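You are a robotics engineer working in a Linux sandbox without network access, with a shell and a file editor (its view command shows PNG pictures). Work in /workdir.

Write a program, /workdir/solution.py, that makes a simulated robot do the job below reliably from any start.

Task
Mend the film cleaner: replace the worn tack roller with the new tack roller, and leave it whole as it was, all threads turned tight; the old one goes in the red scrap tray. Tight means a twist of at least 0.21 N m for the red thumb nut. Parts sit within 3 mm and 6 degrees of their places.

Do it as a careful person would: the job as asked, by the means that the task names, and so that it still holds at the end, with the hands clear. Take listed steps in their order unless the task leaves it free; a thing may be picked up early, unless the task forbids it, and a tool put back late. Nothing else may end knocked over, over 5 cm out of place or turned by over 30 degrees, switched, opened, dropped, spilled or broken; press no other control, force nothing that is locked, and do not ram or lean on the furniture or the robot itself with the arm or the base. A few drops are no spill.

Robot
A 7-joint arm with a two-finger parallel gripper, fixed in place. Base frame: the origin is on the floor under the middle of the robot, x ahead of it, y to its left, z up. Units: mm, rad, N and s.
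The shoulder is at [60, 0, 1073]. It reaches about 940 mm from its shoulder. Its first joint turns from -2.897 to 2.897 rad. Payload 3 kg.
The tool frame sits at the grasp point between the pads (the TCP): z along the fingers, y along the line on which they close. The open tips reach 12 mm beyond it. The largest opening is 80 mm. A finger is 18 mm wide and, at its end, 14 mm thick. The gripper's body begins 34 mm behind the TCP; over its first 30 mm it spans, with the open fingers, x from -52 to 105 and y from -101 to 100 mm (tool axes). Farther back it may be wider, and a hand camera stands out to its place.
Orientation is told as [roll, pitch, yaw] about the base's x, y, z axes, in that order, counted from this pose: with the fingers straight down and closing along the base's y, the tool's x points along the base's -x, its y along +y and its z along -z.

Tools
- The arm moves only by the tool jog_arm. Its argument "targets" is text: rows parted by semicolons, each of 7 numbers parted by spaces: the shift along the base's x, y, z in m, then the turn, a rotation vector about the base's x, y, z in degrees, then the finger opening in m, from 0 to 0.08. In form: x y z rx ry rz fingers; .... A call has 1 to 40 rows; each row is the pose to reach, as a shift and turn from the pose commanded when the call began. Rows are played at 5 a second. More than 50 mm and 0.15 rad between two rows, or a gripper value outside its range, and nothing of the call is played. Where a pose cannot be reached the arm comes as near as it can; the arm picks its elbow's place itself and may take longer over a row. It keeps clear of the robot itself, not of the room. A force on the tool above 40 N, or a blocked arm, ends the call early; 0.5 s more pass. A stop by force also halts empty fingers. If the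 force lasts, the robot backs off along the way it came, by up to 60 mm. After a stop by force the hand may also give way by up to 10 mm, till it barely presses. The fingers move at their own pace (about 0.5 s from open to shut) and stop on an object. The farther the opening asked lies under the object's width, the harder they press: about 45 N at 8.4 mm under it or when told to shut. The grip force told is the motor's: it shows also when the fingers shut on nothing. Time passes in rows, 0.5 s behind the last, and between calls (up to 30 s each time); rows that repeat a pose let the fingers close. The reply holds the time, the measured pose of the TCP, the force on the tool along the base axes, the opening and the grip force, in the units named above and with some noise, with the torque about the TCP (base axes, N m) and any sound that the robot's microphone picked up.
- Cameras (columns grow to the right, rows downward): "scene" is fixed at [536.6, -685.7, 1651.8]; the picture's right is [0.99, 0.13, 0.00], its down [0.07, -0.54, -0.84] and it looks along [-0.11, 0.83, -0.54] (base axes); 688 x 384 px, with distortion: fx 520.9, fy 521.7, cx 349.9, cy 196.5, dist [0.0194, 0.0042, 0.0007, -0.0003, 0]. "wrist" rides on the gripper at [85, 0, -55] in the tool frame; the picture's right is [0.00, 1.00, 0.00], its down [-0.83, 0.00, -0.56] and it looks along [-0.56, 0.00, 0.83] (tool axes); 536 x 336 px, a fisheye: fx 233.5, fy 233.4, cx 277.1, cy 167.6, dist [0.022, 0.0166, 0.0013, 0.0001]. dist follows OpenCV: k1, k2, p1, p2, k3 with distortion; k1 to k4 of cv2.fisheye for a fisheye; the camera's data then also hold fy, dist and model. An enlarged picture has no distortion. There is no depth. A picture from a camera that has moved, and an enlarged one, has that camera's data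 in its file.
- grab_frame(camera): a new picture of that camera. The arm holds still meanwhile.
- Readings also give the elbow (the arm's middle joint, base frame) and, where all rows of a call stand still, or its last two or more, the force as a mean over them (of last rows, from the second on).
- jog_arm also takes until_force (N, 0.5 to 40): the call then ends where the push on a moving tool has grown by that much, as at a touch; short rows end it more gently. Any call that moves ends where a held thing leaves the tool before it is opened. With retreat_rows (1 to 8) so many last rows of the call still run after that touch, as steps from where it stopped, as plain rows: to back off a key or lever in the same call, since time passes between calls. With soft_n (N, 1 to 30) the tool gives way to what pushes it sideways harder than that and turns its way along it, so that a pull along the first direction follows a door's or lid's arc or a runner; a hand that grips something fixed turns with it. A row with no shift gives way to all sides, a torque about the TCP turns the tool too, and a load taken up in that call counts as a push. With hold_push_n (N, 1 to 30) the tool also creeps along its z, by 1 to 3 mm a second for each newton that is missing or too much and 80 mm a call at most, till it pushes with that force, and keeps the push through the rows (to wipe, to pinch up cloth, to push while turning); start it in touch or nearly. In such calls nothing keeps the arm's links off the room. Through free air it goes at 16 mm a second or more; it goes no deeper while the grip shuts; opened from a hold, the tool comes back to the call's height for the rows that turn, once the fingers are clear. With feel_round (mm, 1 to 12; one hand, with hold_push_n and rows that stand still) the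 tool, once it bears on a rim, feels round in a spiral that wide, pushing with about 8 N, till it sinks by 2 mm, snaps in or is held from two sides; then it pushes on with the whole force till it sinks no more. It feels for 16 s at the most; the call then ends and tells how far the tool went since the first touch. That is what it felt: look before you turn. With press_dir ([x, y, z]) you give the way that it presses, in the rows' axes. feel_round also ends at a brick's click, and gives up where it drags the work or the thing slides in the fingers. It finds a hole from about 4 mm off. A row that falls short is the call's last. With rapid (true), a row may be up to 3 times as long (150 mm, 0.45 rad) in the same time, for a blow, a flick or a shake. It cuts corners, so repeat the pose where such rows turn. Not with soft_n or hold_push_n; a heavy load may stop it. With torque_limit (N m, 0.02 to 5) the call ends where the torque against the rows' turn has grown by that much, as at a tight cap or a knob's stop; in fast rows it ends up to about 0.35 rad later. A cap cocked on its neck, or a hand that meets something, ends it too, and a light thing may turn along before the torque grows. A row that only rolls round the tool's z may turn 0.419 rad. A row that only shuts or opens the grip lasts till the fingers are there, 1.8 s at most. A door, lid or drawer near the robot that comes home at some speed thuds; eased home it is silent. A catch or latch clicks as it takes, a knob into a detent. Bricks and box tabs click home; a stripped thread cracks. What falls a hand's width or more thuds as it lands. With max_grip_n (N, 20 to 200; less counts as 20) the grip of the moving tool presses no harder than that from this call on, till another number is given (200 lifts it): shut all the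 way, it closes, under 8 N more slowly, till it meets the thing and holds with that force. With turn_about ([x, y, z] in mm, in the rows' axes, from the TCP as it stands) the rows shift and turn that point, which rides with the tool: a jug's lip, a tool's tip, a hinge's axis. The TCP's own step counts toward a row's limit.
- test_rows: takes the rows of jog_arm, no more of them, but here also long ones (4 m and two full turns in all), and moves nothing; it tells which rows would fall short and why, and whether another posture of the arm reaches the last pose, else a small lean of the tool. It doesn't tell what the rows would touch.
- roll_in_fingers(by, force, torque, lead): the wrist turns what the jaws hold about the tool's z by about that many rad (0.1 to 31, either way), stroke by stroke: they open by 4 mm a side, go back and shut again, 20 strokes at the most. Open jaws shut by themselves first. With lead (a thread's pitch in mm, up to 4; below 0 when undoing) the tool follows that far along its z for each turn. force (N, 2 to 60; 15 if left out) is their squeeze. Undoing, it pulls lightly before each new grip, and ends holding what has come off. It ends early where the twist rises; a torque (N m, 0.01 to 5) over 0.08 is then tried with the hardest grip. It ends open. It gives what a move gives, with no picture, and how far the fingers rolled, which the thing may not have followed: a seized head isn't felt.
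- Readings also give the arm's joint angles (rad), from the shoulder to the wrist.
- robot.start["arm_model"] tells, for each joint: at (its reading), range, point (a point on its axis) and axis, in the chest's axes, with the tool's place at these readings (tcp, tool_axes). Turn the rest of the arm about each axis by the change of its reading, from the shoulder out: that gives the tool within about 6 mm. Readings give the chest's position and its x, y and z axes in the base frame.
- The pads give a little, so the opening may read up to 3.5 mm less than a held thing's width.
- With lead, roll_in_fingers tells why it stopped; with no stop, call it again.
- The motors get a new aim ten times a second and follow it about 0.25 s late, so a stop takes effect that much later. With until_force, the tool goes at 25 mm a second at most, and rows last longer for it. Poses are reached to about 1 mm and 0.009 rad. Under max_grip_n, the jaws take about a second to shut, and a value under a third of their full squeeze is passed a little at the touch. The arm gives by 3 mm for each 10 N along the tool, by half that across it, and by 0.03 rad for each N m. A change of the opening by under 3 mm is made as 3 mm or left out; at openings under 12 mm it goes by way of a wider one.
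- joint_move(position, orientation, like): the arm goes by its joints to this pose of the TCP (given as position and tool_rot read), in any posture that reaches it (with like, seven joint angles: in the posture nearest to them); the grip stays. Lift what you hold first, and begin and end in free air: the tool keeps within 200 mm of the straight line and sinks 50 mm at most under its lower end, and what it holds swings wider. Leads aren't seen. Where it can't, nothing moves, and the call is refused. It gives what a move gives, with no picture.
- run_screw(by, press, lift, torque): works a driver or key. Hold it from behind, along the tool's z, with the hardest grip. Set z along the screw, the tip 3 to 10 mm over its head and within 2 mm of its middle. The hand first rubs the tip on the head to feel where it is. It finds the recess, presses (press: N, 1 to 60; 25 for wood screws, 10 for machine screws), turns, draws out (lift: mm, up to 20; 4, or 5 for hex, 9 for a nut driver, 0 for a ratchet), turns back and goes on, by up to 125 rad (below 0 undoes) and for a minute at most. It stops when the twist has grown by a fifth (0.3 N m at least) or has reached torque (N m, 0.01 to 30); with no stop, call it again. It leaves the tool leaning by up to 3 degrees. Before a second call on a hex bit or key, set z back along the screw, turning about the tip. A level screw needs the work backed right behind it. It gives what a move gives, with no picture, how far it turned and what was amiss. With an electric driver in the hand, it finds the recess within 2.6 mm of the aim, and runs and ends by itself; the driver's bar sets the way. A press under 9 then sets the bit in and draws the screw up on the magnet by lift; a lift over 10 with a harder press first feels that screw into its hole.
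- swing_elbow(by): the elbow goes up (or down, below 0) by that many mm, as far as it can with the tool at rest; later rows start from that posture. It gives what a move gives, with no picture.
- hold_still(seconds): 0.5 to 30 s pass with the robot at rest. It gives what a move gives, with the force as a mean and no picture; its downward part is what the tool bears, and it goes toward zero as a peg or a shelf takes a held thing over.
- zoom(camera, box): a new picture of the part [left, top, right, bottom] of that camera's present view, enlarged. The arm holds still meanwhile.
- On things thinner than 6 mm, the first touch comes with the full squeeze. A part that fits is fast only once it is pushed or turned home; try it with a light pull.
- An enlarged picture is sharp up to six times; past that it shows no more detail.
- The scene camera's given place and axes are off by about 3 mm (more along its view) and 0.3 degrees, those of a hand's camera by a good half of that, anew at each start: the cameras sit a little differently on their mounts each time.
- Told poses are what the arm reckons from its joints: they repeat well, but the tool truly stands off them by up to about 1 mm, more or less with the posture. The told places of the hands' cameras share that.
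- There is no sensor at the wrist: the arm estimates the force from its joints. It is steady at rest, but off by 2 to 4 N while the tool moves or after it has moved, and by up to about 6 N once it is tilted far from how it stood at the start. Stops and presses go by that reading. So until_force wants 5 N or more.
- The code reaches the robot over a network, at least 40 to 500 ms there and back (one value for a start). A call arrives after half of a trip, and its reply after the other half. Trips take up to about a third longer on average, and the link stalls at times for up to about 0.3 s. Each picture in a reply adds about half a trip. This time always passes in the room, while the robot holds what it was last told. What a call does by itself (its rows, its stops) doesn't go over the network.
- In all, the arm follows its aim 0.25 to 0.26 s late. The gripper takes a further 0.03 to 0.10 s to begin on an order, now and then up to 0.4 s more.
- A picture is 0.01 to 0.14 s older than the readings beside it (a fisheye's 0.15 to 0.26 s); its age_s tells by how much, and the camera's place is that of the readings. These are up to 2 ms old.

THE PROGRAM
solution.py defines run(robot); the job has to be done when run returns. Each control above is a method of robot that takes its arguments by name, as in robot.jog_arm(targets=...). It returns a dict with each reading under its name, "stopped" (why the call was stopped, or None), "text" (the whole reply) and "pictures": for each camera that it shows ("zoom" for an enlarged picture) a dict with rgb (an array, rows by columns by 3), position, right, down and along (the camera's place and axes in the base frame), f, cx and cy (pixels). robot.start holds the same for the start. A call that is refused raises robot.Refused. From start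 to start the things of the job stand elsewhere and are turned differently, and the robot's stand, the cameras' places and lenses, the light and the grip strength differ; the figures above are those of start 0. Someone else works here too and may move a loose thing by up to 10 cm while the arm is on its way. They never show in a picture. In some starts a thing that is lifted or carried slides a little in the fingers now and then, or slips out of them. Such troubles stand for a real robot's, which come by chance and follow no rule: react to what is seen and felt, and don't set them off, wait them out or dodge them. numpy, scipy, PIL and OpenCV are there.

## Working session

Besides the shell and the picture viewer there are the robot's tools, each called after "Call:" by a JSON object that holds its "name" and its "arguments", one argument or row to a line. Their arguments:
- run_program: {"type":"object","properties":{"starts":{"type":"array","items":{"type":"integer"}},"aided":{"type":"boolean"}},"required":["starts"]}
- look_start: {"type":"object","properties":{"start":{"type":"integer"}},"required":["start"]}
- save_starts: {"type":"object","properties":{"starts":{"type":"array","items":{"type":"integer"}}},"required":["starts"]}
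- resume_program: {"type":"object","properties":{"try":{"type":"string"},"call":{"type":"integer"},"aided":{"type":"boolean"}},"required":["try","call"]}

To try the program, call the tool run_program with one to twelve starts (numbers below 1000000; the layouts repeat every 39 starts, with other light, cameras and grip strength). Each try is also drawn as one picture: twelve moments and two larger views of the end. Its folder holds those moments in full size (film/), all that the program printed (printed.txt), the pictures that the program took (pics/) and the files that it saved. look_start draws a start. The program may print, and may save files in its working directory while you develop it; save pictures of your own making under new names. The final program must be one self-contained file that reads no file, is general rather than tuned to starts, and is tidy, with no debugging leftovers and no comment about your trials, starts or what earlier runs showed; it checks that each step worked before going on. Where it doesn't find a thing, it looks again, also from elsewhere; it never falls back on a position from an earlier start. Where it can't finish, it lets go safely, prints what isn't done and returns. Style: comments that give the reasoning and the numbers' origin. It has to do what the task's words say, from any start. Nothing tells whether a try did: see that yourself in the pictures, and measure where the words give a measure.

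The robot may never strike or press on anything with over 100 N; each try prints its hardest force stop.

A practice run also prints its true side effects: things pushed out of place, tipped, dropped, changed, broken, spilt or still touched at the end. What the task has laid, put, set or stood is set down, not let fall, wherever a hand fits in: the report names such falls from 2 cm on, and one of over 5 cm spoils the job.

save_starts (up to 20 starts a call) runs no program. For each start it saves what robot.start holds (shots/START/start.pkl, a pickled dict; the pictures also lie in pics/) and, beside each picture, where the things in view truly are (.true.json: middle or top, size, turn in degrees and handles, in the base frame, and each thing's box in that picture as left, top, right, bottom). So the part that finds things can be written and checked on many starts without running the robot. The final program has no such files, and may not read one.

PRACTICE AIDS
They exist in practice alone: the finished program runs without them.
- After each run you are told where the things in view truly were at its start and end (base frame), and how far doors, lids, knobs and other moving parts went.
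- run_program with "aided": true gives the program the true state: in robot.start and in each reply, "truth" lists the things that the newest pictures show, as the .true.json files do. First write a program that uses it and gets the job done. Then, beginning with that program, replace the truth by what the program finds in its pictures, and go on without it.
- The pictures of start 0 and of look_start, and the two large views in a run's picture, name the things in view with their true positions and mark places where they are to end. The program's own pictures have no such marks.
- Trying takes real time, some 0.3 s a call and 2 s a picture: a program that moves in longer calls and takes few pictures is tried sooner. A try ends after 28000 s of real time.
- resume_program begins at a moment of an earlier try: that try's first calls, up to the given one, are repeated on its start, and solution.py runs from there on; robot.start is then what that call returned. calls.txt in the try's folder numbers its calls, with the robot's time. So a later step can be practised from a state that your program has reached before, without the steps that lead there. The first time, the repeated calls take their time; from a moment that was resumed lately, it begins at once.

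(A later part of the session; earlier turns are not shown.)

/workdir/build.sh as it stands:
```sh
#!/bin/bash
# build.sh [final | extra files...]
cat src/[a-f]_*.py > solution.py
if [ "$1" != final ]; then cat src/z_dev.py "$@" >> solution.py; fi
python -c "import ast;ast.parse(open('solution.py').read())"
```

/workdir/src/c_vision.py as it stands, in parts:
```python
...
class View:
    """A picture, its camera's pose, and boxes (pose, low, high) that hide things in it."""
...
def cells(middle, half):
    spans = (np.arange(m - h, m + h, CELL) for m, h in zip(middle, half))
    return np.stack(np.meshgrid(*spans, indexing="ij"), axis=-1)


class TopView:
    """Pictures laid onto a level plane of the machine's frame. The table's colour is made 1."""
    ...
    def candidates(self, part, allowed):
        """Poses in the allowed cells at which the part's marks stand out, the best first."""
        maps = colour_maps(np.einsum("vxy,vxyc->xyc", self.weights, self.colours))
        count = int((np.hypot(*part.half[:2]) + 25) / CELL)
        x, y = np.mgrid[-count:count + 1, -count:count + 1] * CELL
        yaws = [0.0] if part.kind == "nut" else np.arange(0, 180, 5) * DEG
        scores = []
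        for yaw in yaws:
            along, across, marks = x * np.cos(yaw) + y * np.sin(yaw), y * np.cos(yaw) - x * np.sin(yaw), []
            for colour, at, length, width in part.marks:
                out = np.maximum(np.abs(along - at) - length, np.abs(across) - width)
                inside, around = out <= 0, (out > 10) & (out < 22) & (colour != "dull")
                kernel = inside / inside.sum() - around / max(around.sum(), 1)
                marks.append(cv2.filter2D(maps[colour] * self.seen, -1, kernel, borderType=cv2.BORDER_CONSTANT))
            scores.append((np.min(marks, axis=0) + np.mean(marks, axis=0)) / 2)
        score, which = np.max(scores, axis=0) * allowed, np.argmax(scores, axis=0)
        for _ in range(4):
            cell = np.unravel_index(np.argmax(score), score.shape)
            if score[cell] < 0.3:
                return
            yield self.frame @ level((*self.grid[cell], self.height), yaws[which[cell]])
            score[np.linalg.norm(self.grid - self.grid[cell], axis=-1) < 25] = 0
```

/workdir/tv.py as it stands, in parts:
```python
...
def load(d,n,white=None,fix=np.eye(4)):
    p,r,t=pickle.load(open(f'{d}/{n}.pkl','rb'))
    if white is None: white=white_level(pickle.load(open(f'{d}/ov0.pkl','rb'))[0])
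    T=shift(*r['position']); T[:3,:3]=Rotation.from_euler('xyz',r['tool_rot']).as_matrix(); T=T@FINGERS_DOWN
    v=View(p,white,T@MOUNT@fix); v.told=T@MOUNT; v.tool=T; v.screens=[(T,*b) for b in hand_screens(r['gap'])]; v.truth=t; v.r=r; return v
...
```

```bash
cd /workdir; sed -n 1,300p src/f_job.py
```

```text
# ======================================================================================
# The job
# ======================================================================================

FOUND = 0.55  # the share of an outline that has to show for a part to count as seen
# The fingers twist a nut up to this: half as much again as the 0.21 N m asked for, because
# the arm's estimate of the torque carries its joints' friction.
TIGHT = 0.33
# Where a part does not go in, it is tried a little to each side (machine's x and y).
ASIDE = ((0, 0), (1, 0), (-1, 0), (0, 1), (0, -1), (2, 0), (-2, 0), (1, 1), (-1, -1), (1, -1), (-1, 1))


class Job:
    def __init__(self, robot):
        self.arm = Arm(robot)
        self.nuts = [thumb_nut("left thumb nut"), thumb_nut("right thumb nut")]
        self.bar = bridge_bar()
        self.white = roller("white adhesive roll", "white", "any")
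        self.worn = roller("worn tack roller", "dull", "any")
        self.new = roller("new tack roller", "blue", "blue")
        self.tray = scrap_tray()
        self.parts = [*self.nuts, self.bar, self.white, self.worn, self.new, self.tray]
        self.frame = self.bench = None
        self.seats = {}

    # ---- Finding things ---------------------------------------------------------------

    def sight_machine(self):
        """Roughly finds the machine. Where the arm hides it, the arm turns aside."""
        arm, start = self.arm, self.arm.pose
        for swing in (0, -25, 20, -50, -75, -100):
            about = shift(*arm.shoulder) @ turn(z=swing * DEG) @ shift(*-arm.shoulder)
            arm.go(about @ start)
            views = [arm.look_from_afar(), arm.look()]
            for view in views:
                pose = find_machine(view, arm.shoulder)
                if pose is not None:
                    # Two cameras far apart tell the distance much better than one.
                    both, share, _ = fit(views, MACHINE_TOP, pose, (40, 40, 40, 0, 0, 0.05), (30, 15, 8, 4))
                    return both if share > FOUND else pose
        raise Mishap("the machine is not in sight")

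    def within_reach(self, pose):
        """The pose, drawn toward the robot or pushed away from it as far as the reach needs."""
        inward = unit((self.arm.shoulder - place(pose)) * (1, 1, 0))
        for pull in sorted(range(-200, 400, 20), key=abs):
            if self.arm.reaches(shift(*(inward * pull)) @ pose):
                return shift(*(inward * pull)) @ pose
        raise Mishap("a place to look from is out of reach")

    def overview(self, x, y=-40):
        """From here the camera takes in the table's depth, and the card is well behind the hand."""
        return self.within_reach(self.frame @ tool_at((x, y, 330), -90 * DEG, 15 * DEG))

    def measure_machine(self):
        """Finds the machine to a few tenths of a mm, and the camera's true seat with it.

        Each nut is seen with the hand turned three ways: an error of the seat turns with the
        hand, the nut does not. Two leaning views tell the seat's height.
        """
        arm, views = self.arm, []
        self.frame = self.sight_machine()
        for x in (0, -260, 260):
            arm.go(self.overview(x))
            views.append(arm.look())
            near = find_machine(views[-1], arm.shoulder) if x == 0 else None
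            self.frame, share, _ = fit(views, MACHINE_TOP, self.frame if near is None else near,
                                       (20, 20, 20, 0, 0, 0.05), (20, 10, 5, 3))
        if share < FOUND:
            raise Mishap("the machine is not where it seemed to be")
        close = []
        for x, yaw, pitch in ((STUD, 180, -20), (STUD, 120, 0), (STUD, -135, 0), (STUD, -30, 0),
                              (-STUD, -10, 25), (-STUD, -30, 0), (-STUD, -135, 0), (-STUD, 120, 0)):
            point = moved(self.frame, (x, 0, 190 if pitch else 180))
            arm.go(self.within_reach(tool_at(point, arm.bearing(point) + yaw * DEG, pitch * DEG)))
            close.append(arm.look())
        self.frame, share, fix = fit(close, MACHINE_TOP, self.frame, (8, 8, 8, 0, 0, 0.03), (8, 4, 2, 1.2, 1.2),
                                     mount_spread=(2, 2, 2, 0.004, 0.004, 0.004))
        if share < FOUND:
            raise Mishap("the machine's top does not look as it should")
        arm.mount = arm.mount @ fix
        for view in views:
            view.pose = view.pose @ fix
        return views

    def prepare(self):
        views = self.measure_machine()
        places = {self.nuts[0]: (-STUD, 0, NUT_SEAT), self.nuts[1]: (STUD, 0, NUT_SEAT), self.bar: (0, 0, BAR_SEAT),
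                  self.white: (0, 0, ROLL_SEAT), self.worn: (0, 0, TACK_SEAT)}
        for part, point in places.items():
            part.pose = part.seat = self.seats[part] = self.frame @ shift(*point)
        self.seats[self.new] = self.seats[self.worn]
        self.bench = Bench(self.arm, self.frame, self.parts)
        # Nothing is taken apart before the new roller and the tray have been found.
        for part in (self.tray, self.new):
            if not self.spot(part, views):
                views += self.search(part)
        self.bench.learn(views)

    def fit_lying(self, part, views, guess):
        """The tray may lean on the machine's foot; all else lies flat."""
        spread = (10, 10, 3, 0.05, 0.05, 0.1) if part is self.tray else (10, 10, 0.7, 0, 0, 0.1)
        views = [view.behind(self.bench.machine_screens()) for view in views]
        return fit(views, part.solids, guess, spread)[:2]

    def spot(self, part, views, around=None):
        """Looks for a part on the table, within 160 mm of a pose or anywhere. Tells if it is found."""
        bench = self.bench
        grid, allowed = bench.grid, True
        if around is not None:
            middle = place(inverse(self.frame) @ around)[:2]
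            grid = cells(middle, [190 + part.half[0]] * 2)
            allowed = np.linalg.norm(grid - middle, axis=-1) < 160
        # Not where other things are: a red key or a corner of the tray may look like a nut.
        taken = bench.clutter > 0
        for other in bench.loose(part):
            if other.kind == part.kind or (part.kind, other.kind) == ("nut", "tray"):
                taken = taken | (bench.distance(other, other.pose) < 5)
        allowed = allowed & ~bench.lookup(taken, grid)
        top = TopView([view.behind(bench.machine_screens()) for view in views], self.frame, grid, part.half[2])
        for guess in top.candidates(part, allowed):
            pose, share = self.fit_lying(part, views, guess)
            if share > FOUND:
                # Of the poses that look alike, the nearest keeps the part the way round it was.
                was = pose if part.pose is None else part.pose
                part.pose = max(likenesses(part, pose), key=lambda same: same[:3, 0] @ was[:3, 0])
                return True
        return False

    def search(self, part):
        """Looks the table over from one place after another. Gives the pictures."""
        views = []
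        for x, y in ((0, -40), (-260, -40), (260, -40), (130, -160), (-130, -160), (-380, 60), (380, 0)):
            self.travel(self.overview(x, y))
            views.append(self.arm.look())
            if self.spot(part, views[-1:]):
                return views
        raise Mishap(f"the {part.name} is nowhere to be seen")

    def find(self, part):
        """Looks for a part that should lie under the hand. Tells if it still lay there."""
        was = part.pose
        if not self.spot(part, [self.arm.look()], was):
            self.search(part)
            return False
        return np.linalg.norm(moved(was, part.half) - moved(part.pose, part.half)) < 12 + 20 * (part.kind == "nut")

    def seated(self, part, seat):
        """Whether a picture shows the part down in its seat, level to 1.5 degrees."""
        nut = part.kind == "nut"
        spread = (0.3, 0.3, 5, 0, 0, 0) if nut else (1, 1, 5, 0, 0.05, 0.01)
        pose, share, _ = fit([self.arm.look()], part.solids, seat, spread, (5, 3, 1.5))
        off = inverse(seat) @ pose
        return share > 0.4 and abs(off[2, 3]) < 2 and tilt(off) < 1.5 * DEG

    def inspect(self, spread=(2, 0.5, 1.5, 0.02, 0.08, 0.005)):
        """Measures how the held part sits now. Between flat pads it can only slide in their
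        plane and turn about the line on which they close."""
        arm, part = self.arm, self.arm.held
        view = arm.look()
        spread = np.multiply(spread, (1, 1, 1, 0, 0, 0) if part.kind == "nut" else 1)
        best, best_share = None, 0.4
        for angle, slide in ((0, 0), (6, 0), (-6, 0), (0, -6), (0, 6), (14, 0), (-14, 0), (0, -13), (24, 0), (-24, 0)):
            guess = arm.pose @ shift(x=slide) @ turn(y=angle * DEG * (part.kind != "nut")) @ arm.grasp
            pose, share, _ = fit([view], part.solids, guess, spread, (4, 2, 1.2))
            if share > best_share:
                best, best_share = pose, share + 0.05
            if share > 0.7:
                break
        if best is None:
            return False
        seen = inverse(arm.pose) @ best
        arm.grasp = turn(y=rotvec(seen @ inverse(arm.grasp))[1]) @ arm.grasp
        arm.grasp[:3, 3] = place(seen) * (1, 0, 1)
        return True

    # ---- Taking and leaving -----------------------------------------------------------

    def travel(self, target):
        self.arm.go(*self.bench.route(target))

    def close_on(self, part, pose):
        """Shuts the jaws, which draw the part into their middle and line it up with the pads."""
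        arm = self.arm
        arm.fingers(0)
        if abs(arm.gap - part.width) > 4:
            arm.fingers(part.width + OPEN_BY)
            raise Mishap(f"the jaws did not close on the {part.name}")
        grasp = inverse(arm.pose) @ pose
        if part.kind != "nut":
            grasp = turn(z=-np.arctan(grasp[1, 0] / grasp[0, 0])) @ grasp
        grasp[1, 3] = 0
        arm.held, arm.grasp, part.seat = part, grasp, None

    def let_go(self):
        """Opens the jaws and draws them off the part."""
        arm, part = self.arm, self.arm.held
        pose = arm.pose @ arm.grasp
        arm.held = None
        arm.fingers(part.width + LET_GO_BY)
        arm.creep(way_off(pose, arm.pose) * 45, 5, 20)

    def pick(self, part, choice):
        """Takes a part from the table. Someone may move it at any time, so it is looked at
        from above and again just before the fingers go down, until both looks agree."""
        arm = self.arm
        for _ in range(6):
            pose, hold, arm.opening = self.bench.plan_pick(part, choice)
            self.travel(self.within_reach(raised(pose @ hold, 150)))
            if not self.find(part):
                continue
            pose, hold, arm.opening = self.bench.plan_pick(part, choice)
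            off = way_off(pose, pose @ hold)
            self.travel(shift(*(off * 45)) @ pose @ hold)
            seen, share = self.fit_lying(part, [arm.look()], pose)
            if share < FOUND or np.linalg.norm(place(seen) - place(pose)) > 5:
                continue
            if part.kind == "nut":
                seen = shift(*(place(seen) - place(pose))) @ pose
            arm.go(shift(*(off * 30)) @ seen @ hold)
            arm.settle(shift(*(off * 30)) @ seen @ hold, within=0.6)
            arm.creep(place(seen @ hold) - place(arm.pose), 2, 10)
            if np.linalg.norm(place(arm.pose) - place(seen @ hold)) > 3.5:
                raise Mishap(f"the fingers met something at the {part.name}")
            part.pose = seen
            self.close_on(part, seen)
            arm.creep(UP * 15, 2.5, 25)
            return
        raise Mishap(f"the {part.name} does not stay in one place")

    def lift_out(self, part):
        """Takes the bar or a roller straight up out of the machine."""
        arm, seat = self.arm, part.seat
        tool = seat @ WORK_GRIPS[part.kind]
        clear = moved(self.frame, (0, 0, STUD_TOP + part.half[2] + 10))[2] - seat[2, 3]
        arm.opening = part.width + 14
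        self.travel(raised(tool, clear + 10))
        if not self.seated(part, seat):
            raise Mishap(f"the {part.name} is not in its seat")
        arm.go(raised(tool, 32))
        arm.settle(raised(tool, 32), ends(part, inverse(WORK_GRIPS[part.kind])), 0.5)
        arm.creep(UP * (tool[2, 3] - arm.pose[2, 3]), 2, 10)
        if arm.pose[2, 3] > tool[2, 3] + 3:
            raise Mishap(f"the fingers met something at the {part.name}")
        self.close_on(part, seat)
        for force in (15, 30):
            if not arm.creep(UP * (tool[2, 3] + clear - arm.pose[2, 3]), 2, force):
                self.inspect()
                return
        raise Mishap(f"the {part.name} sticks")

    def set_down(self, pose):
        """Lowers the held part from just over a pose until it bears on something, and lets go."""
        arm, part = self.arm, self.arm.held
        tool = pose @ inverse(arm.grasp)
        arm.go(raised(tool, 10), step=12)
        # A second, firmer push tells a touch from the jump in the force estimate at a move's start.
        for force in (7, 13):
            arm.creep(UP * (tool[2, 3] - 8 - arm.pose[2, 3]), 1, force)
            if arm.pose[2, 3] < tool[2, 3] + 2.5:
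                break
        if arm.pose[2, 3] > tool[2, 3] + 7:
            raise Mishap(f"something lies where the {part.name} was to go")
        part.pose = pose
        self.let_go()

    def park(self, part, next_hold=None):
        """Lays the held part on a free place and sees that it lies there."""
        arm = self.arm
        next_hold = WORK_GRIPS[part.kind] if next_hold is None else next_hold
        pose = self.bench.plan_parking(part, inverse(arm.grasp), next_hold)
        self.travel(raised(pose, 25) @ inverse(arm.grasp))
        self.inspect()
        self.set_down(pose)
        self.travel(self.within_reach(raised(arm.pose, 100)))
        self.find(part)

    def regrip(self, part, hold):
        """Changes the grip by way of the table, unless it is near the one wanted."""
        for _ in range(3):
            off = min((inverse(hold) @ inverse(same) for same in likenesses(part, self.arm.grasp)),
                      key=lambda pose: np.linalg.norm(rotvec(pose)))
            lean = np.abs(rotvec(off))
            if np.abs(place(off)).max() < 5 and lean[1] < 6 * DEG and lean[0] < 3 * DEG:
                return
            self.park(part, hold)
            self.pick(part, [(0, hold)] + grips(part))
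        raise Mishap(f"the {part.name} cannot be gripped as it has to be")

    # ---- The nuts ---------------------------------------------------------------------

    def over_stud(self, seat):
        """A nut's pose on a stud for which the wrist is in the middle of its range."""
        return level(place(seat), self.arm.bearing(place(seat)) - 135 * DEG)

    def unscrew(self, nut):
        arm, seat = self.arm, self.over_stud(nut.seat)
        tool = seat @ WORK_GRIPS["nut"]
        arm.opening = nut.width + OPEN_BY
        self.travel(raised(tool, 40))
```

```bash
cd /workdir; sed -n 300,540p src/f_job.py; cat src/z_dev.py
```

```text
        self.travel(raised(tool, 40))
        arm.settle(raised(tool, 40), within=0.4)
        if arm.creep(UP * (tool[2, 3] - arm.pose[2, 3]), 2, 10) and arm.pose[2, 3] > tool[2, 3] + 3:
            raise Mishap(f"the fingers met something at the {nut.name}")
        # It takes six turns, and one call makes two or three. A nut that does not follow is
        # gripped harder.
        for force in (20, 20, 20, 20, 50, 50, 20, 20):
            arm.roll(by=-31, force=force, lead=-THREAD_PITCH)
            if arm.gap < nut.width + 3:
                break
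        else:
            raise Mishap(f"the {nut.name} does not come off")
        self.close_on(nut, at_height(seat, seat[2, 3] + THREAD_LENGTH))
        if arm.creep(UP * 15, 1, 15):
            part, arm.held = arm.held, None
            part.seat = self.seats[part]
            arm.fingers(nut.width + OPEN_BY)
            raise Mishap(f"the {nut.name} still hangs on its thread")
        self.inspect((0.5, 0.5, 3, 0, 0, 0))

    def screw_on(self, nut):
        arm, seat = self.arm, self.over_stud(self.seats[nut])
        self.regrip(nut, WORK_GRIPS["nut"])
        # On the thread's start it sits 4 mm lower than on top of the stud.
        start = raised(seat, THREAD_LENGTH)
        start = max(likenesses(nut, start), key=lambda pose: (pose @ inverse(arm.grasp))[:3, 0] @ seat[:3, 0])
        self.travel(raised(start, 12) @ inverse(arm.grasp))
        self.inspect((1, 0.5, 0.7, 0, 0, 0))
        for aside in ASIDE:
            tool = start @ shift(*np.multiply(aside, 1.4), 0) @ inverse(arm.grasp)
            arm.go(raised(tool, 9))
            arm.settle(raised(tool, 9))
            arm.creep(UP * -13, 0.5, 7)
            if arm.pose[2, 3] < tool[2, 3] + 2.2:
                break
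            arm.creep(UP * 5, 1, 20)
        else:
            raise Mishap(f"the {nut.name} does not go onto its stud")
        arm.held, nut.pose, nut.seat = None, seat, self.seats[nut]
        self.tighten(nut)

    def tighten(self, nut):
        """Turns until the twist has risen in two calls running, and sees that the nut is down."""
        arm, stops = self.arm, 0
        for _ in range(9):
            reply = arm.roll(by=31, force=20, lead=THREAD_PITCH, torque=TIGHT)
            stops = stops + 1 if "twist" in (reply["stopped"] or "") else 0
            if stops == 2:
                break
            # The fingers follow the nut down, but their tips stay 5 mm over the bar.
            arm.go(shift(*(place(nut.seat) + UP * 9 - place(arm.pose))) @ arm.pose, step=2)
        arm.creep(UP * 30, 5, 20)
        if stops < 2 or not self.seated(nut, nut.seat):
            raise Mishap(f"the {nut.name} is not down and tight")

    # ---- Rollers and bar --------------------------------------------------------------

    def scrap(self, part):
        """Lays the worn roller in the tray, which is looked at from above and again from close by."""
        arm, tray = self.arm, self.tray
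        for _ in range(6):
            holds = [inverse(arm.grasp)] + [hold for _, hold in grips(part)]
            pose, hold = self.bench.plan_scrapping(part, tray, holds)
            if hold is not holds[0]:
                self.regrip(part, hold)
                pose, hold = self.bench.plan_scrapping(part, tray, [inverse(arm.grasp)])
            self.travel(self.within_reach(raised(pose @ hold, 130)))
            if not self.find(tray):
                continue
            self.inspect()
            pose, hold = self.bench.plan_scrapping(part, tray, [inverse(arm.grasp)])
            self.travel(raised(pose @ hold, 42))
            seen, share = self.fit_lying(tray, [self.look_past()], tray.pose)
            if share > FOUND and np.linalg.norm(place(seen) - place(tray.pose)) < 5:
                self.set_down(pose)
                self.travel(self.within_reach(raised(arm.pose, 100)))
                if not self.in_tray(part):
                    raise Mishap(f"the {part.name} does not lie in the tray")
                return
        raise Mishap("the tray does not stay in one place")

    def look_past(self):
        arm = self.arm
        view = arm.look()
        return view.behind([(arm.pose @ arm.grasp, -arm.held.half - 2, arm.held.half + 2)]) if arm.held else view

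    def in_tray(self, part):
        view = self.arm.look()
        self.spot(self.tray, [view], self.tray.pose)
        yaw = heading(inverse(self.tray.pose) @ part.pose)
        guess = self.tray.pose @ level((*place(inverse(self.tray.pose) @ part.pose)[:2], 7), yaw)
        part.pose, share, _ = fit([view], part.solids, guess, (8, 10, 3, 0, 0.03, 0.1), (14, 8, 4, 2))
        inside = moved(inverse(self.tray.pose) @ part.pose, [(-91, 0, 0), (91, 0, 0)])
        return share > 0.35 and np.all(np.abs(inside - (0, 0, 7)) < (112, 42, 8))

    def line_up(self, part, pose):
        """Brings the held part to a pose over the machine, by how it sits in the fingers now."""
        arm = self.arm
        self.regrip(part, WORK_GRIPS[part.kind])
        pose = max(likenesses(part, pose), key=lambda same: (same @ inverse(arm.grasp))[:3, 0] @ self.frame[:3, 0])
        for _ in range(3):
            self.travel(raised(pose, 16) @ inverse(arm.grasp))
            self.inspect()
            before = arm.grasp
            self.regrip(part, WORK_GRIPS[part.kind])
            if arm.grasp is before:
                break
        arm.go(pose @ inverse(arm.grasp), step=8)
        arm.settle(pose @ inverse(arm.grasp), ends(part, arm.grasp))

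    def height_over(self, seat):
        return (self.arm.pose @ self.arm.grasp)[2, 3] - seat[2, 3]

    def slide_in(self, part, seat):
        """Lowers a roller down the slots, which leave its blocks about 0.4 mm of play.

        A push of 3 N on one end turns it in the pads, too little for the arm to feel, so the
        slots' chamfers cannot guide it: it sways through their mouths, and a picture tells
        whether an end has been left hanging.
        """
        arm = self.arm
        for _ in range(3):
            stopped = arm.creep(UP * -10, 0.35, 18, (0.7, 0.7), self.frame)
            self.inspect()
            if stopped or tilt(arm.pose @ arm.grasp) > 7 * DEG:
                return False
        for _ in range(3):
            if self.height_over(seat) > 10:
                arm.creep(UP * (7 - self.height_over(seat)), 1.5, 15, (0.4, 0.4), self.frame)
            arm.creep(UP * (-4 - self.height_over(seat)), 0.5, 15, (0.4, 0.4), self.frame)
            self.inspect()
            if self.height_over(seat) < 1.8 and tilt(arm.pose @ arm.grasp) < 1.5 * DEG:
                return True
            arm.creep(UP * 2, 1, 20)
        return False

    def slip_over(self, part, seat):
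        """Lowers the bar over the studs; its holes leave 0.7 mm of play."""
        arm = self.arm
        if not arm.creep(UP * -10, 0.5, 10, (0.5, 0.5), self.frame):
            arm.creep(UP * (-4 - self.height_over(seat)), 0.8, 10)
        self.inspect()
        return self.height_over(seat) < 2 and tilt(arm.pose @ arm.grasp) < 1.5 * DEG

    def put_in(self, part):
        """Sets a roller or the bar into its seat, and lets go only when it is down."""
        arm, seat = self.arm, self.seats[part]
        top, lower = (STUD_TOP, self.slip_over) if part is self.bar else (POST_TOP, self.slide_in)
        mouth = self.frame @ shift(z=top + part.half[2] + 3)
        for aside in ASIDE:
            self.line_up(part, mouth @ shift(*np.multiply(aside, 0.7), 0))
            if lower(part, seat):
                part.pose = part.seat = seat
                self.let_go()
                self.travel(at_height(arm.pose, self.frame[2, 3] + 175))
                if not self.seated(part, seat):
                    raise Mishap(f"the {part.name} is not down in its seat")
                return
            arm.creep(UP * (16 - self.height_over(mouth)), 2, 30)
        raise Mishap(f"the {part.name} does not go in")

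    # ---- The whole --------------------------------------------------------------------

    def take(self, part):
        if part.lost_at is not None:
            self.recover(part)
        if part.seat is None:
            self.pick(part, grips(part))
        elif part.kind == "nut":
            self.unscrew(part)
        else:
            self.lift_out(part)

    def recover(self, part):
        part.pose, part.lost_at = level(place(at_height(part.lost_at, self.frame[2, 3] + part.half[2])), heading(part.lost_at)), None
        self.travel(self.within_reach(at_height(self.arm.pose, self.frame[2, 3] + 220)))
        self.find(part)

    def get_clear(self):
        """Straight up, until nothing is near the hand."""
        arm = self.arm
        rise = self.frame[2, 3] + 200 - arm.pose[2, 3]
        if rise > 0:
            arm.creep(UP * rise, 5, 30)

    def bring(self, part, put):
        """One step of the job. After a mishap it starts over from how things are then."""
        for _ in range(6):
            try:
                if self.arm.held is not part:
                    self.take(part)
                return put(part)
            except Mishap as mishap:
                print(f"Trying again: {mishap}.")
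                with contextlib.suppress(Mishap):
                    self.get_clear()
        raise Mishap(f"the {part.name} could not be brought to its place")

    def steps(self):
        off = [(f"take off the {part.name}", part, self.park) for part in (*self.nuts, self.bar, self.white)]
        back = [(f"put in the {part.name}", part, self.put_in) for part in (self.new, self.white, self.bar)]
        return (off + [("lay the worn tack roller in the tray", self.worn, self.scrap)] + back
                + [(f"tighten the {nut.name}", nut, self.screw_on) for nut in self.nuts])

    def finish(self):
        """Leaves nothing in the hand, and the hand clear."""
        if self.bench is None:
            return
        with contextlib.suppress(Mishap):
            self.get_clear()
            if self.arm.held:
                self.park(self.arm.held)
            self.travel(self.overview(0, -120))


def way_off(pose, tool):
    """The way in which open fingers leave a part: back along them, but not along the part."""
    return unit(pose[:3, 0] * (tool[:3, 2] @ pose[:3, 0]) - tool[:3, 2])


def ends(part, grasp):
    """The part's two ends in the tool frame."""
    return moved(grasp, np.outer((-0.9, 0.9), part.half * (1, 0, 0)))


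def run(robot):
    job = Job(robot)
    steps = job.steps()
    try:
        job.prepare()
        while steps:
            job.bring(*steps[0][1:])
            print(f"Done: {steps.pop(0)[0]}.")
    except (Mishap, robot.Refused) as trouble:
        print(f"Stopped: {trouble}. Not done: {'; '.join(step[0] for step in steps)}.")
    job.finish()


# ---- dev wrapper
import pickle, time, traceback, os
np.set_printoptions(precision=2, suppress=True, linewidth=200)
_log = open('log.txt', 'a'); _S = dict(n=0, pic=0, job=None, truth={}, depth=0)
def L(*a):
    j = _S['job']; t = j.arm.reply['t'] if j else 0
    _log.write(f"{t:7.1f} #{_S['n']} " + ' ' * _S['depth'] + ' '.join(str(x) for x in a) + '\n'); _log.flush()
def uv(p):
    j = _S['job']; m = inverse(j.frame) @ p if j and j.frame is not None else p
    if m[2, 2] < 0: m = m @ FINGERS_DOWN @ turn(z=np.pi)
    return '(%.1f %.1f %.1f|r%.1f p%.1f y%.1f)' % (*place(m), *Rotation.from_matrix(m[:3, :3]).as_euler('xyz', degrees=True))
class Spy:
    def __init__(s, robot): s.robot = robot; s.start = robot.start; s.Refused = robot.Refused
    def __getattr__(s, name):
        def call(**k):
            _S['n'] += 1; r = getattr(s.robot, name)(**k)
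            for t in r.get('truth') or []:
                if 'centre' in t and (t['name'].split()[0] in ('new', 'worn', 'white', 'yellow', 'red')):
                    _S['truth'].setdefault(_S['n'], []).append(t)
            extra = [l for l in r['text'].split('\n') if any(w in l for w in ('sound', 'heard', 'out of reach', 'thud'))]
            if r.get('stopped') or extra or name == 'roll_in_fingers':
                L('>', name, {a: b for a, b in k.items() if a != 'targets'}, (r.get('stopped') or '')[:75], extra, r.get('force'), r.get('finger_gap'), r.get('fingers rolled', ''), 'z', r.get('position', [0] * 3)[2], 'j3', r.get('joint angles', [0] * 3)[2])
            return r
        return call
def tr(part):
    j = _S['job']; T = _S['truth'].get(max(_S['truth'], default=0), []); key = dict(left='red th', right='red th', bridge='yellow', scrap='red sc').get(part.name.split()[0], part.name.split()[0])
    return ['T(%.0f %.0f %.0f y%.0f t%s)' % (*moved(inverse(j.frame), t['centre']), t['yaw'] - heading(j.frame) / DEG, t.get('tilt')) for t in T if t['name'].startswith(key)] or ''
def wrap(cls, name, after=None):
    f = getattr(cls, name)
    def g(self, *a, **k):
        if not after: L(name, *[x.name if isinstance(x, Part) else uv(x) if isinstance(x, np.ndarray) and x.shape == (4, 4) else '' for x in a])
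        _S['depth'] += 1
        try: r = f(self, *a, **k)
        except Mishap as e: L('!!', name, e); raise
        finally: _S['depth'] -= 1
        if after: L(name, *after(self, r, *a))
        return r
    setattr(cls, name, g)
for n in 'pick lift_out park set_down unscrew screw_on tighten scrap put_in line_up search recover get_clear'.split(): wrap(Job, n)
wrap(Job, 'spot', lambda j, r, p, *a: (p.name, r, r and uv(p.pose), _S.get('share'), tr(p)))
wrap(Job, 'fit_lying', lambda j, r, p, *a: (uv(r[0]), round(r[1], 2)))
wrap(Job, 'seated', lambda j, r, p, *a: (p.name, r, uv(_S['pose']), _S['share'], tr(p)))
wrap(Job, 'in_tray', lambda j, r, p, *a: (p.name, r, uv(_S['pose']), _S['share'], tr(p)))
wrap(Job, 'inspect', lambda j, r, *a: (r, 'part', uv(j.arm.pose @ j.arm.grasp), 'raw', uv(_S['pose']), _S['share'], 'hold', np.round(place(inverse(j.arm.grasp)), 1), 'tool', uv(j.arm.pose), tr(j.arm.held)))
wrap(Job, 'close_on', lambda j, r, p, *a: (p.name, j.arm.gap, j.arm.reply['grip_force'], uv(j.arm.pose)))
wrap(Job, 'slide_in', lambda j, r, *a: (r,)); wrap(Job, 'slip_over', lambda j, r, *a: (r,))
wrap(Job, 'measure_machine', lambda j, r: (place(j.frame), heading(j.frame) / DEG, _S['share'], place(j.arm.mount @ inverse(MOUNT)), tr(j.bar)))
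wrap(Arm, 'settle', lambda a, r, t, *x: (uv(a.pose), 'want', uv(t), 'j3', a.reply['joint angles'][2]))
wrap(Bench, 'plan_pick', lambda b, r, *a: (uv(r[0] @ r[1]), r[2]))
wrap(Bench, 'plan_scrapping', lambda b, r, *a: (uv(r[0]), uv(r[0] @ r[1])))
wrap(Bench, 'route', lambda b, r, *a: (len(r), '%.0f' % (r[0][2, 3] - b.frame[2, 3]), uv(r[-1])))
_fit = fit
def fit(*a, **k):
    r = _fit(*a, **k); _S['share'] = round(float(r[1]), 2); _S['pose'] = r[0]; return r
_look = Arm.look
def look(self):
    v = _look(self); j = _S['job']; n = _S['n']
    pickle.dump(dict(picture=v.picture, pose=v.pose, screens=v.screens, tool=self.pose, frame=j.frame, grasp=self.grasp, held=self.held and self.held.name), open(f'v{n:04d}.pkl', 'wb'))
    return v
Arm.look = look
def dump(j):
    d = dict(frame=j.frame, mount=j.arm.mount, opening=j.arm.opening, held=j.arm.held and j.arm.held.name, grasp=j.arm.grasp, n=_S['n'], shoulder=j.arm.shoulder,
             parts=[(p.pose, p.seat, p.lost_at, j.seats.get(p)) for p in j.parts], bench={k: v for k, v in vars(j.bench).items() if k in ('clutter', 'open_table')})
    pickle.dump(d, open(f"state{_S['n']:04d}.pkl", 'wb'))
_bring = Job.bring
def bring(self, part, put):
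    dump(self); L('=====', part.name, put.__name__); return _bring(self, part, put)
Job.bring = bring
_init = Job.__init__
def init(self, robot):
    _init(self, robot); _S['job'] = self
Job.__init__ = init
_run = run
def run(robot):
    t0 = time.time()
    try: _run(Spy(robot))
    finally: L('end; real', int(time.time() - t0), 'cpu', int(time.process_time()))
```

View /workdir/start0/pics/000_scene.png

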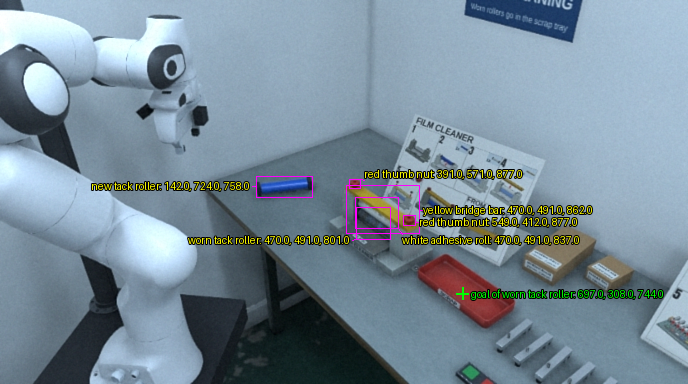

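```bash
cd /workdir; ./build.sh
```

```text
(no output)
```

Call:
{"name": "run_program", "arguments": {
  "starts": [0,2,4,7,22,27,31,47,52,76],
  "aided": true
}}

```text
start 0: the program ran to its end; ended at 787 s after 196 calls; force stops 0; side effects: none; picture: runs/021_start0/film.png
truly, at the start (base frame, mm): new tack roller middle [142.0, 724.0, 758.0], turned -160.0 degrees; white adhesive roll middle [470.0, 491.0, 837.0], turned -45.0 degrees; yellow bridge bar middle [470.0, 491.0, 862.0], turned -45.0 degrees; red thumb nut middle [391.0, 571.0, 877.0], turned -45.0 degrees; red thumb nut middle [549.0, 412.0, 877.0], turned -45.0 degrees; worn tack roller middle [470.0, 491.0, 801.0], turned -45.0 degrees; red scrap tray top [697.0, 308.0, 744.0], turned -45.0 degrees
truly, at the end (base frame, mm): new tack roller middle [142.0, 724.0, 758.0], turned -160.0 degrees; white adhesive roll middle [429.0, 237.0, 758.0], turned -45.0 degrees; yellow bridge bar middle [194.0, 513.0, 746.0], turned -45.0 degrees; red thumb nut middle [354.0, 376.0, 749.0], turned -29.0 degrees; red thumb nut middle [492.0, 280.0, 749.0], turned 170.0 degrees; worn tack roller middle [608.0, 184.0, 758.0], turned -45.0 degrees; red scrap tray top [697.0, 308.0, 744.0], turned -45.0 degrees; leaflet middle [685.0, 622.0, 873.0], turned -37.0 degrees
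Trying again: a place to look from is out of reach.
Done: take off the left thumb nut.
Done: take off the right thumb nut.
Done: take off the bridge bar.
Done: take off the white adhesive roll.
Trying again: the worn tack roller is not in its seat.
Trying again: the worn tack roller is not in its seat.
Trying again: the worn tack roller is not in its seat.
Trying again: the worn tack roller is not in its seat.
Trying again: the worn tack roller is not in its seat.
Trying again: the hand has no room at the tray.
Stopped: the worn tack roller could not be brought to its place. Not done: lay the worn tack roller in the tray; put in the new tack roller; put in the white adhesive roll; put in the bridge bar; tighten the left thumb nut; tighten the right thumb nut.

start 2: the program ran to its end; ended at 728 s after 166 calls; force stops 0; side effects: none; picture: runs/021_start2/film.png
truly, at the start (base frame, mm): new tack roller middle [318.0, 797.0, 758.0], turned -128.0 degrees; white adhesive roll middle [506.0, 598.0, 837.0], turned -45.0 degrees; yellow bridge bar middle [506.0, 598.0, 862.0], turned -45.0 degrees; red thumb nut middle [426.0, 677.0, 877.0], turned -45.0 degrees; red thumb nut middle [585.0, 518.0, 877.0], turned -45.0 degrees; worn tack roller middle [506.0, 598.0, 801.0], turned -45.0 degrees; red scrap tray top [732.0, 414.0, 744.0], turned -45.0 degrees
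truly, at the end (base frame, mm): new tack roller middle [318.0, 797.0, 758.0], turned -128.0 degrees; white adhesive roll middle [113.0, 735.0, 758.0], turned -45.0 degrees; yellow bridge bar middle [325.0, 523.0, 746.0], turned -45.0 degrees; red thumb nut middle [505.0, 387.0, 749.0], turned 140.0 degrees; red thumb nut middle [601.0, 333.0, 749.0], turned 161.0 degrees; worn tack roller middle [569.0, 237.0, 758.0], turned -45.0 degrees; red scrap tray top [732.0, 414.0, 744.0], turned -45.0 degrees
Done: take off the left thumb nut.
Done: take off the right thumb nut.
Done: take off the bridge bar.
Done: take off the white adhesive roll.
Trying again: the worn tack roller is not in its seat.
Trying again: there is no free place for the worn tack roller.
Trying again: there is no free place for the worn tack roller.
Trying again: there is no free place for the worn tack roller.
Trying again: there is no free place for the worn tack roller.
Trying again: there is no free place for the worn tack roller.
Stopped: the worn tack roller could not be brought to its place. Not done: lay the worn tack roller in the tray; put in the new tack roller; put in the white adhesive roll; put in the bridge bar; tighten the left thumb nut; tighten the right thumb nut.

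start 4: the program ran to its end; ended at 798 s after 192 calls; force stops 0; side effects: none; picture: runs/021_start4/film.png
truly, at the start (base frame, mm): new tack roller middle [364.0, 534.0, 758.0], turned -89.0 degrees; white adhesive roll middle [576.0, 456.0, 837.0], turned -45.0 degrees; yellow bridge bar middle [576.0, 456.0, 862.0], turned -45.0 degrees; red thumb nut middle [497.0, 535.0, 877.0], turned -45.0 degrees; red thumb nut middle [655.0, 377.0, 877.0], turned -45.0 degrees; worn tack roller middle [576.0, 456.0, 801.0], turned -45.0 degrees; red scrap tray top [803.0, 272.0, 744.0], turned -45.0 degrees
truly, at the end (base frame, mm): new tack roller middle [364.0, 534.0, 758.0], turned -89.0 degrees; white adhesive roll middle [692.0, 171.0, 758.0], turned -45.0 degrees; yellow bridge bar middle [170.0, 608.0, 746.0], turned -45.0 degrees; red thumb nut middle [439.0, 360.0, 749.0], turned 171.0 degrees; red thumb nut middle [544.0, 276.0, 749.0], turned 170.0 degrees; worn tack roller middle [629.0, 106.0, 758.0], turned -45.0 degrees; red scrap tray top [803.0, 272.0, 744.0], turned -45.0 degrees
Done: take off the left thumb nut.
Done: take off the right thumb nut.
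Done: take off the bridge bar.
Done: take off the white adhesive roll.
Trying again: the arm does not reach the place.
Trying again: the arm does not reach the place.
Trying again: the arm does not reach the place.
Trying again: the arm does not reach the place.
Trying again: the arm does not reach the place.
Trying again: the arm does not reach the place.
Stopped: the worn tack roller could not be brought to its place. Not done: lay the worn tack roller in the tray; put in the new tack roller; put in the white adhesive roll; put in the bridge bar; tighten the left thumb nut; tighten the right thumb nut.

start 7: the program ran to its end; ended at 711 s after 151 calls; force stops 0; side effects: none; picture: runs/021_start7/film.png
truly, at the start (base frame, mm): new tack roller middle [340.0, 808.0, 758.0], turned -167.0 degrees; white adhesive roll middle [541.0, 491.0, 837.0], turned -45.0 degrees; yellow bridge bar middle [541.0, 491.0, 862.0], turned -45.0 degrees; red thumb nut middle [462.0, 571.0, 877.0], turned -45.0 degrees; red thumb nut middle [620.0, 412.0, 877.0], turned -45.0 degrees; worn tack roller middle [541.0, 491.0, 801.0], turned -45.0 degrees; red scrap tray top [767.0, 308.0, 744.0], turned -45.0 degrees
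truly, at the end (base frame, mm): new tack roller middle [340.0, 808.0, 758.0], turned -167.0 degrees; white adhesive roll middle [488.0, 248.0, 758.0], turned -45.0 degrees; yellow bridge bar middle [252.0, 547.0, 746.0], turned -45.0 degrees; red thumb nut middle [404.0, 396.0, 749.0], turned 168.0 degrees; red thumb nut middle [594.0, 269.0, 749.0], turned 172.0 degrees; worn tack roller middle [336.0, 663.0, 758.0], turned 4.0 degrees; red scrap tray top [767.0, 308.0, 744.0], turned -45.0 degrees; leaflet middle [724.0, 725.0, 873.0], turned -34.0 degrees
Done: take off the left thumb nut.
Done: take off the right thumb nut.
Done: take off the bridge bar.
Done: take off the white adhesive roll.
Trying again: there is no free place for the worn tack roller.
Trying again: there is no free place for the worn tack roller.
Trying again: there is no free place for the worn tack roller.
Trying again: there is no free place for the worn tack roller.
Trying again: there is no free place for the worn tack roller.
Trying again: there is no free place for the worn tack roller.
Stopped: the worn tack roller could not be brought to its place. Not done: lay the worn tack roller in the tray; put in the new tack roller; put in the white adhesive roll; put in the bridge bar; tighten the left thumb nut; tighten the right thumb nut.

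start 22: the program ran to its end; ended at 301 s after 64 calls; force stops 0; side effects: none; picture: runs/021_start22/film.png
truly, at the start (base frame, mm): new tack roller middle [672.0, 444.0, 758.0], turned 42.0 degrees; white adhesive roll middle [580.0, 115.0, 837.0], turned -90.0 degrees; yellow bridge bar middle [580.0, 115.0, 862.0], turned -90.0 degrees; red thumb nut middle [580.0, 227.0, 877.0], turned -90.0 degrees; red thumb nut middle [580.0, 3.0, 877.0], turned -90.0 degrees; worn tack roller middle [580.0, 115.0, 801.0], turned -90.0 degrees; red scrap tray top [587.0, -83.0, 748.0], turned -179.0 degrees
truly, at the end (base frame, mm): new tack roller middle [672.0, 444.0, 758.0], turned 42.0 degrees; white adhesive roll middle [580.0, 115.0, 837.0], turned -90.0 degrees; yellow bridge bar middle [580.0, 115.0, 862.0], turned -90.0 degrees; red thumb nut middle [415.0, 84.0, 749.0], turned 106.0 degrees; red thumb nut middle [580.0, 3.0, 877.0], turned -90.0 degrees; worn tack roller middle [580.0, 115.0, 801.0], turned -90.0 degrees; red scrap tray top [587.0, -83.0, 748.0], turned -179.0 degrees; red scrap tray middle [587.0, -84.0, 759.0], turned -179.0 degrees
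Done: take off the left thumb nut.
Trying again: the arm does not reach the place.
Trying again: the arm does not reach the place.
Trying again: the arm does not reach the place.
Trying again: the arm does not reach the place.
Trying again: the arm does not reach the place.
Trying again: the arm does not reach the place.
Stopped: the right thumb nut could not be brought to its place. Not done: take off the right thumb nut; take off the bridge bar; take off the white adhesive roll; lay the worn tack roller in the tray; put in the new tack roller; put in the white adhesive roll; put in the bridge bar; tighten the left thumb nut; tighten the right thumb nut.

start 27: the program ran to its end; ended at 290 s after 47 calls; force stops 0; side effects: fc nut is still touched; picture: runs/021_start27/film.png
truly, at the start (base frame, mm): new tack roller middle [362.0, 753.0, 758.0], turned 103.0 degrees; white adhesive roll middle [541.0, 562.0, 837.0], turned -45.0 degrees; yellow bridge bar middle [541.0, 562.0, 862.0], turned -45.0 degrees; red thumb nut middle [462.0, 641.0, 877.0], turned -45.0 degrees; red thumb nut middle [620.0, 483.0, 877.0], turned -45.0 degrees; worn tack roller middle [541.0, 562.0, 801.0], turned -45.0 degrees; red scrap tray top [684.0, 412.0, 747.0], turned -135.0 degrees
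truly, at the end (base frame, mm): new tack roller middle [362.0, 753.0, 758.0], turned 103.0 degrees; white adhesive roll middle [541.0, 562.0, 837.0], turned -45.0 degrees; yellow bridge bar middle [541.0, 562.0, 862.0], turned -45.0 degrees; red thumb nut middle [461.0, 641.0, 935.0], turned 115.0 degrees; red thumb nut middle [620.0, 483.0, 877.0], turned -45.0 degrees; worn tack roller middle [541.0, 562.0, 801.0], turned -45.0 degrees; red scrap tray top [684.0, 412.0, 747.0], turned -135.0 degrees; leaflet middle [764.0, 759.0, 873.0], turned -35.0 degrees; red scrap tray middle [684.0, 412.0, 759.0], turned -135.0 degrees
Trying again: there is no free place for the left thumb nut.
Trying again: there is no free place for the left thumb nut.
Trying again: there is no free place for the left thumb nut.
Trying again: there is no free place for the left thumb nut.
Trying again: there is no free place for the left thumb nut.
Trying again: there is no free place for the left thumb nut.
Stopped: the left thumb nut could not be brought to its place. Not done: take off the left thumb nut; take off the right thumb nut; take off the bridge bar; take off the white adhesive roll; lay the worn tack roller in the tray; put in the new tack roller; put in the white adhesive roll; put in the bridge bar; tighten the left thumb nut; tighten the right thumb nut.

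start 31: the program ran to its end; ended at 294 s after 48 calls; force stops 0; side effects: fc nut is still touched; picture: runs/021_start31/film.png
truly, at the start (base frame, mm): new tack roller middle [478.0, 575.0, 758.0], turned -145.0 degrees; white adhesive roll middle [647.0, 456.0, 837.0], turned -45.0 degrees; yellow bridge bar middle [647.0, 456.0, 862.0], turned -45.0 degrees; red thumb nut middle [568.0, 535.0, 877.0], turned -45.0 degrees; red thumb nut middle [726.0, 377.0, 877.0], turned -45.0 degrees; worn tack roller middle [647.0, 456.0, 801.0], turned -45.0 degrees; red scrap tray top [873.0, 272.0, 744.0], turned -45.0 degrees
truly, at the end (base frame, mm): new tack roller middle [478.0, 575.0, 758.0], turned -145.0 degrees; white adhesive roll middle [647.0, 456.0, 837.0], turned -45.0 degrees; yellow bridge bar middle [647.0, 456.0, 862.0], turned -45.0 degrees; red thumb nut middle [567.0, 535.0, 936.0], turned 117.0 degrees; red thumb nut middle [726.0, 377.0, 877.0], turned -45.0 degrees; worn tack roller middle [647.0, 456.0, 801.0], turned -45.0 degrees; red scrap tray top [873.0, 272.0, 744.0], turned -45.0 degrees; leaflet middle [862.0, 651.0, 873.0], turned -54.0 degrees; red scrap tray middle [873.0, 272.0, 755.0], turned -45.0 degrees
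Trying again: there is no free place for the left thumb nut.
Trying again: there is no free place for the left thumb nut.
Trying again: there is no free place for the left thumb nut.
Trying again: there is no free place for the left thumb nut.
Trying again: there is no free place for the left thumb nut.
Trying again: there is no free place for the left thumb nut.
Stopped: the left thumb nut could not be brought to its place. Not done: take off the left thumb nut; take off the right thumb nut; take off the bridge bar; take off the white adhesive roll; lay the worn tack roller in the tray; put in the new tack roller; put in the white adhesive roll; put in the bridge bar; tighten the left thumb nut; tighten the right thumb nut.

start 47: the program ran to its end; ended at 272 s after 48 calls; force stops 0; side effects: fc nut is still touched; picture: runs/021_start47/film.png
truly, at the start (base frame, mm): new tack roller middle [293.0, 495.0, 758.0], turned -77.0 degrees; white adhesive roll middle [576.0, 385.0, 837.0], turned -45.0 degrees; yellow bridge bar middle [576.0, 385.0, 862.0], turned -45.0 degrees; red thumb nut middle [497.0, 465.0, 877.0], turned -45.0 degrees; red thumb nut middle [655.0, 306.0, 877.0], turned -45.0 degrees; worn tack roller middle [576.0, 385.0, 801.0], turned -45.0 degrees; red scrap tray top [803.0, 202.0, 744.0], turned -45.0 degrees
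truly, at the end (base frame, mm): new tack roller middle [293.0, 495.0, 758.0], turned -77.0 degrees; white adhesive roll middle [576.0, 385.0, 837.0], turned -45.0 degrees; yellow bridge bar middle [576.0, 385.0, 862.0], turned -45.0 degrees; red thumb nut middle [497.0, 465.0, 937.0], turned -43.0 degrees; red thumb nut middle [655.0, 306.0, 877.0], turned -45.0 degrees; worn tack roller middle [576.0, 385.0, 801.0], turned -45.0 degrees; red scrap tray top [803.0, 202.0, 744.0], turned -45.0 degrees; leaflet middle [710.0, 612.0, 873.0], turned -56.0 degrees; red scrap tray middle [803.0, 202.0, 755.0], turned -45.0 degrees
Trying again: there is no free place for the left thumb nut.
Trying again: there is no free place for the left thumb nut.
Trying again: there is no free place for the left thumb nut.
Trying again: there is no free place for the left thumb nut.
Trying again: there is no free place for the left thumb nut.
Trying again: there is no free place for the left thumb nut.
Stopped: the left thumb nut could not be brought to its place. Not done: take off the left thumb nut; take off the right thumb nut; take off the bridge bar; take off the white adhesive roll; lay the worn tack roller in the tray; put in the new tack roller; put in the white adhesive roll; put in the bridge bar; tighten the left thumb nut; tighten the right thumb nut.

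start 52: the program ran to its end; ended at 539 s after 80 calls; force stops 0; side effects: fc nut is still touched; picture: runs/021_start52/film.png
truly, at the start (base frame, mm): new tack roller middle [177.0, 604.0, 758.0], turned -40.0 degrees; white adhesive roll middle [470.0, 491.0, 837.0], turned -45.0 degrees; yellow bridge bar middle [470.0, 491.0, 862.0], turned -45.0 degrees; red thumb nut middle [391.0, 571.0, 877.0], turned -45.0 degrees; red thumb nut middle [549.0, 412.0, 877.0], turned -45.0 degrees; worn tack roller middle [470.0, 491.0, 801.0], turned -45.0 degrees; red scrap tray top [697.0, 308.0, 744.0], turned -45.0 degrees
truly, at the end (base frame, mm): new tack roller middle [177.0, 604.0, 758.0], turned -40.0 degrees; white adhesive roll middle [470.0, 491.0, 837.0], turned -45.0 degrees; yellow bridge bar middle [470.0, 491.0, 862.0], turned -45.0 degrees; red thumb nut middle [437.0, 312.0, 749.0], turned 151.0 degrees; red thumb nut middle [549.0, 412.0, 936.0], turned 122.0 degrees; worn tack roller middle [470.0, 491.0, 801.0], turned -45.0 degrees; red scrap tray top [697.0, 308.0, 744.0], turned -45.0 degrees; red scrap tray middle [697.0, 308.0, 755.0], turned -45.0 degrees; leaflet middle [568.0, 749.0, 873.0], turned -45.0 degrees; test lever middle [799.0, 169.0, 759.0], turned -44.0 degrees; test lever middle [834.0, 134.0, 759.0], turned -47.0 degrees; pack of adhesive rolls middle [955.0, 467.0, 765.0], turned -42.0 degrees
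Done: take off the left thumb nut.
Trying again: there is no free place for the right thumb nut.
Trying again: there is no free place for the right thumb nut.
Trying again: there is no free place for the right thumb nut.
Trying again: there is no free place for the right thumb nut.
Trying again: there is no free place for the right thumb nut.
Trying again: there is no free place for the right thumb nut.
Stopped: the right thumb nut could not be brought to its place. Not done: take off the right thumb nut; take off the bridge bar; take off the white adhesive roll; lay the worn tack roller in the tray; put in the new tack roller; put in the white adhesive roll; put in the bridge bar; tighten the left thumb nut; tighten the right thumb nut.

start 76: the program ran to its end; ended at 633 s after 116 calls; force stops 0; side effects: fc roll is still touched; picture: runs/021_start76/film.png
truly, at the start (base frame, mm): new tack roller middle [723.0, 249.0, 758.0], turned -139.0 degrees; white adhesive roll middle [730.0, -85.0, 837.0], turned -90.0 degrees; yellow bridge bar middle [730.0, -85.0, 862.0], turned -90.0 degrees; red thumb nut middle [730.0, 27.0, 877.0], turned -90.0 degrees; red thumb nut middle [730.0, -197.0, 877.0], turned -90.0 degrees; worn tack roller middle [730.0, -85.0, 801.0], turned -90.0 degrees; red scrap tray top [740.0, -287.0, 748.0], turned 178.0 degrees
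truly, at the end (base frame, mm): new tack roller middle [723.0, 249.0, 758.0], turned -139.0 degrees; white adhesive roll middle [731.0, -85.0, 940.0], turned -90.0 degrees; yellow bridge bar middle [551.0, 245.0, 746.0], turned -90.0 degrees; red thumb nut middle [564.0, 33.0, 749.0], turned 126.0 degrees; red thumb nut middle [565.0, -160.0, 749.0], turned 144.0 degrees; worn tack roller middle [730.0, -85.0, 801.0], turned -90.0 degrees; red scrap tray top [740.0, -287.0, 748.0], turned 178.0 degrees; red scrap tray middle [740.0, -288.0, 759.0], turned 178.0 degrees; leaflet middle [996.0, -93.0, 873.0], turned -97.0 degrees
Done: take off the left thumb nut.
Done: take off the right thumb nut.
Done: take off the bridge bar.
Trying again: the white adhesive roll is not in its seat.
Trying again: there is no free place for the white adhesive roll.
Trying again: there is no free place for the white adhesive roll.
Trying again: there is no free place for the white adhesive roll.
Trying again: there is no free place for the white adhesive roll.
Trying again: there is no free place for the white adhesive roll.
Stopped: the white adhesive roll could not be brought to its place. Not done: take off the white adhesive roll; lay the worn tack roller in the tray; put in the new tack roller; put in the white adhesive roll; put in the bridge bar; tighten the left thumb nut; tighten the right thumb nut.
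```

```bash
cd /workdir; cat > lib.py <<'E'
import glob,pickle,sys,os,re
exec(''.join(open(f).read() for f in sorted(glob.glob('/workdir/src/[a-f]_*.py'))))
np.set_printoptions(precision=2, suppress=True, linewidth=200)
def lview(f):
    d=pickle.load(open(f,'rb')); return View(d['picture'],d['pose'],d['screens']),d
def lstate(run,i=0):
    return pickle.load(open(sorted(glob.glob(run+'/state*.pkl'))[i],'rb'))
def toimg(a):  # grid[u,v] -> picture with v up
    return np.ascontiguousarray(np.swapaxes(a,0,1)[::-1])
E
cat > m1.py <<'E'
from lib import *
from PIL import Image
ims=[]
for run in sys.argv[1:]:
    s=lstate(run); vs=[lview(f)[0] for f in sorted(glob.glob(run+'/v*.pkl'))]
    fs=[int(re.findall(r'v(\d+)',f)[-1]) for f in sorted(glob.glob(run+'/v*.pkl'))]
    i=[k for k,n in enumerate(fs) if n<=s['n']][-11:-8]
    grid=cells((0,0),(660,420))
    top=TopView([vs[k] for k in i],s['frame'],grid,0.0)
    c=np.einsum("vxy,vxyc->xyc", top.weights, top.colours)
    a=np.clip(c*140,0,255).astype(np.uint8)
    b=a.copy(); b[s['bench']['open_table']]=(b[s['bench']['open_table']]*0.5+(0,110,0)).astype(np.uint8)
    m=s['bench']['clutter']>0; b[m]=(b[m]*0.5+(110,0,110)).astype(np.uint8)
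    im=np.hstack([toimg(a),toimg(b)]); cv2.putText(im,run[-8:],(5,15),0,0.5,(255,255,0),1); ims.append(im)
if len(ims)%2: ims.append(ims[0]*0)
Image.fromarray(np.vstack([np.hstack(ims[i:i+2]) for i in range(0,len(ims),2)])).save('pics/m1.png')
E
python m1.py runs/021_start{0,2,4,7,27,31,47,52,76,22}
```

```text
(no output)
```

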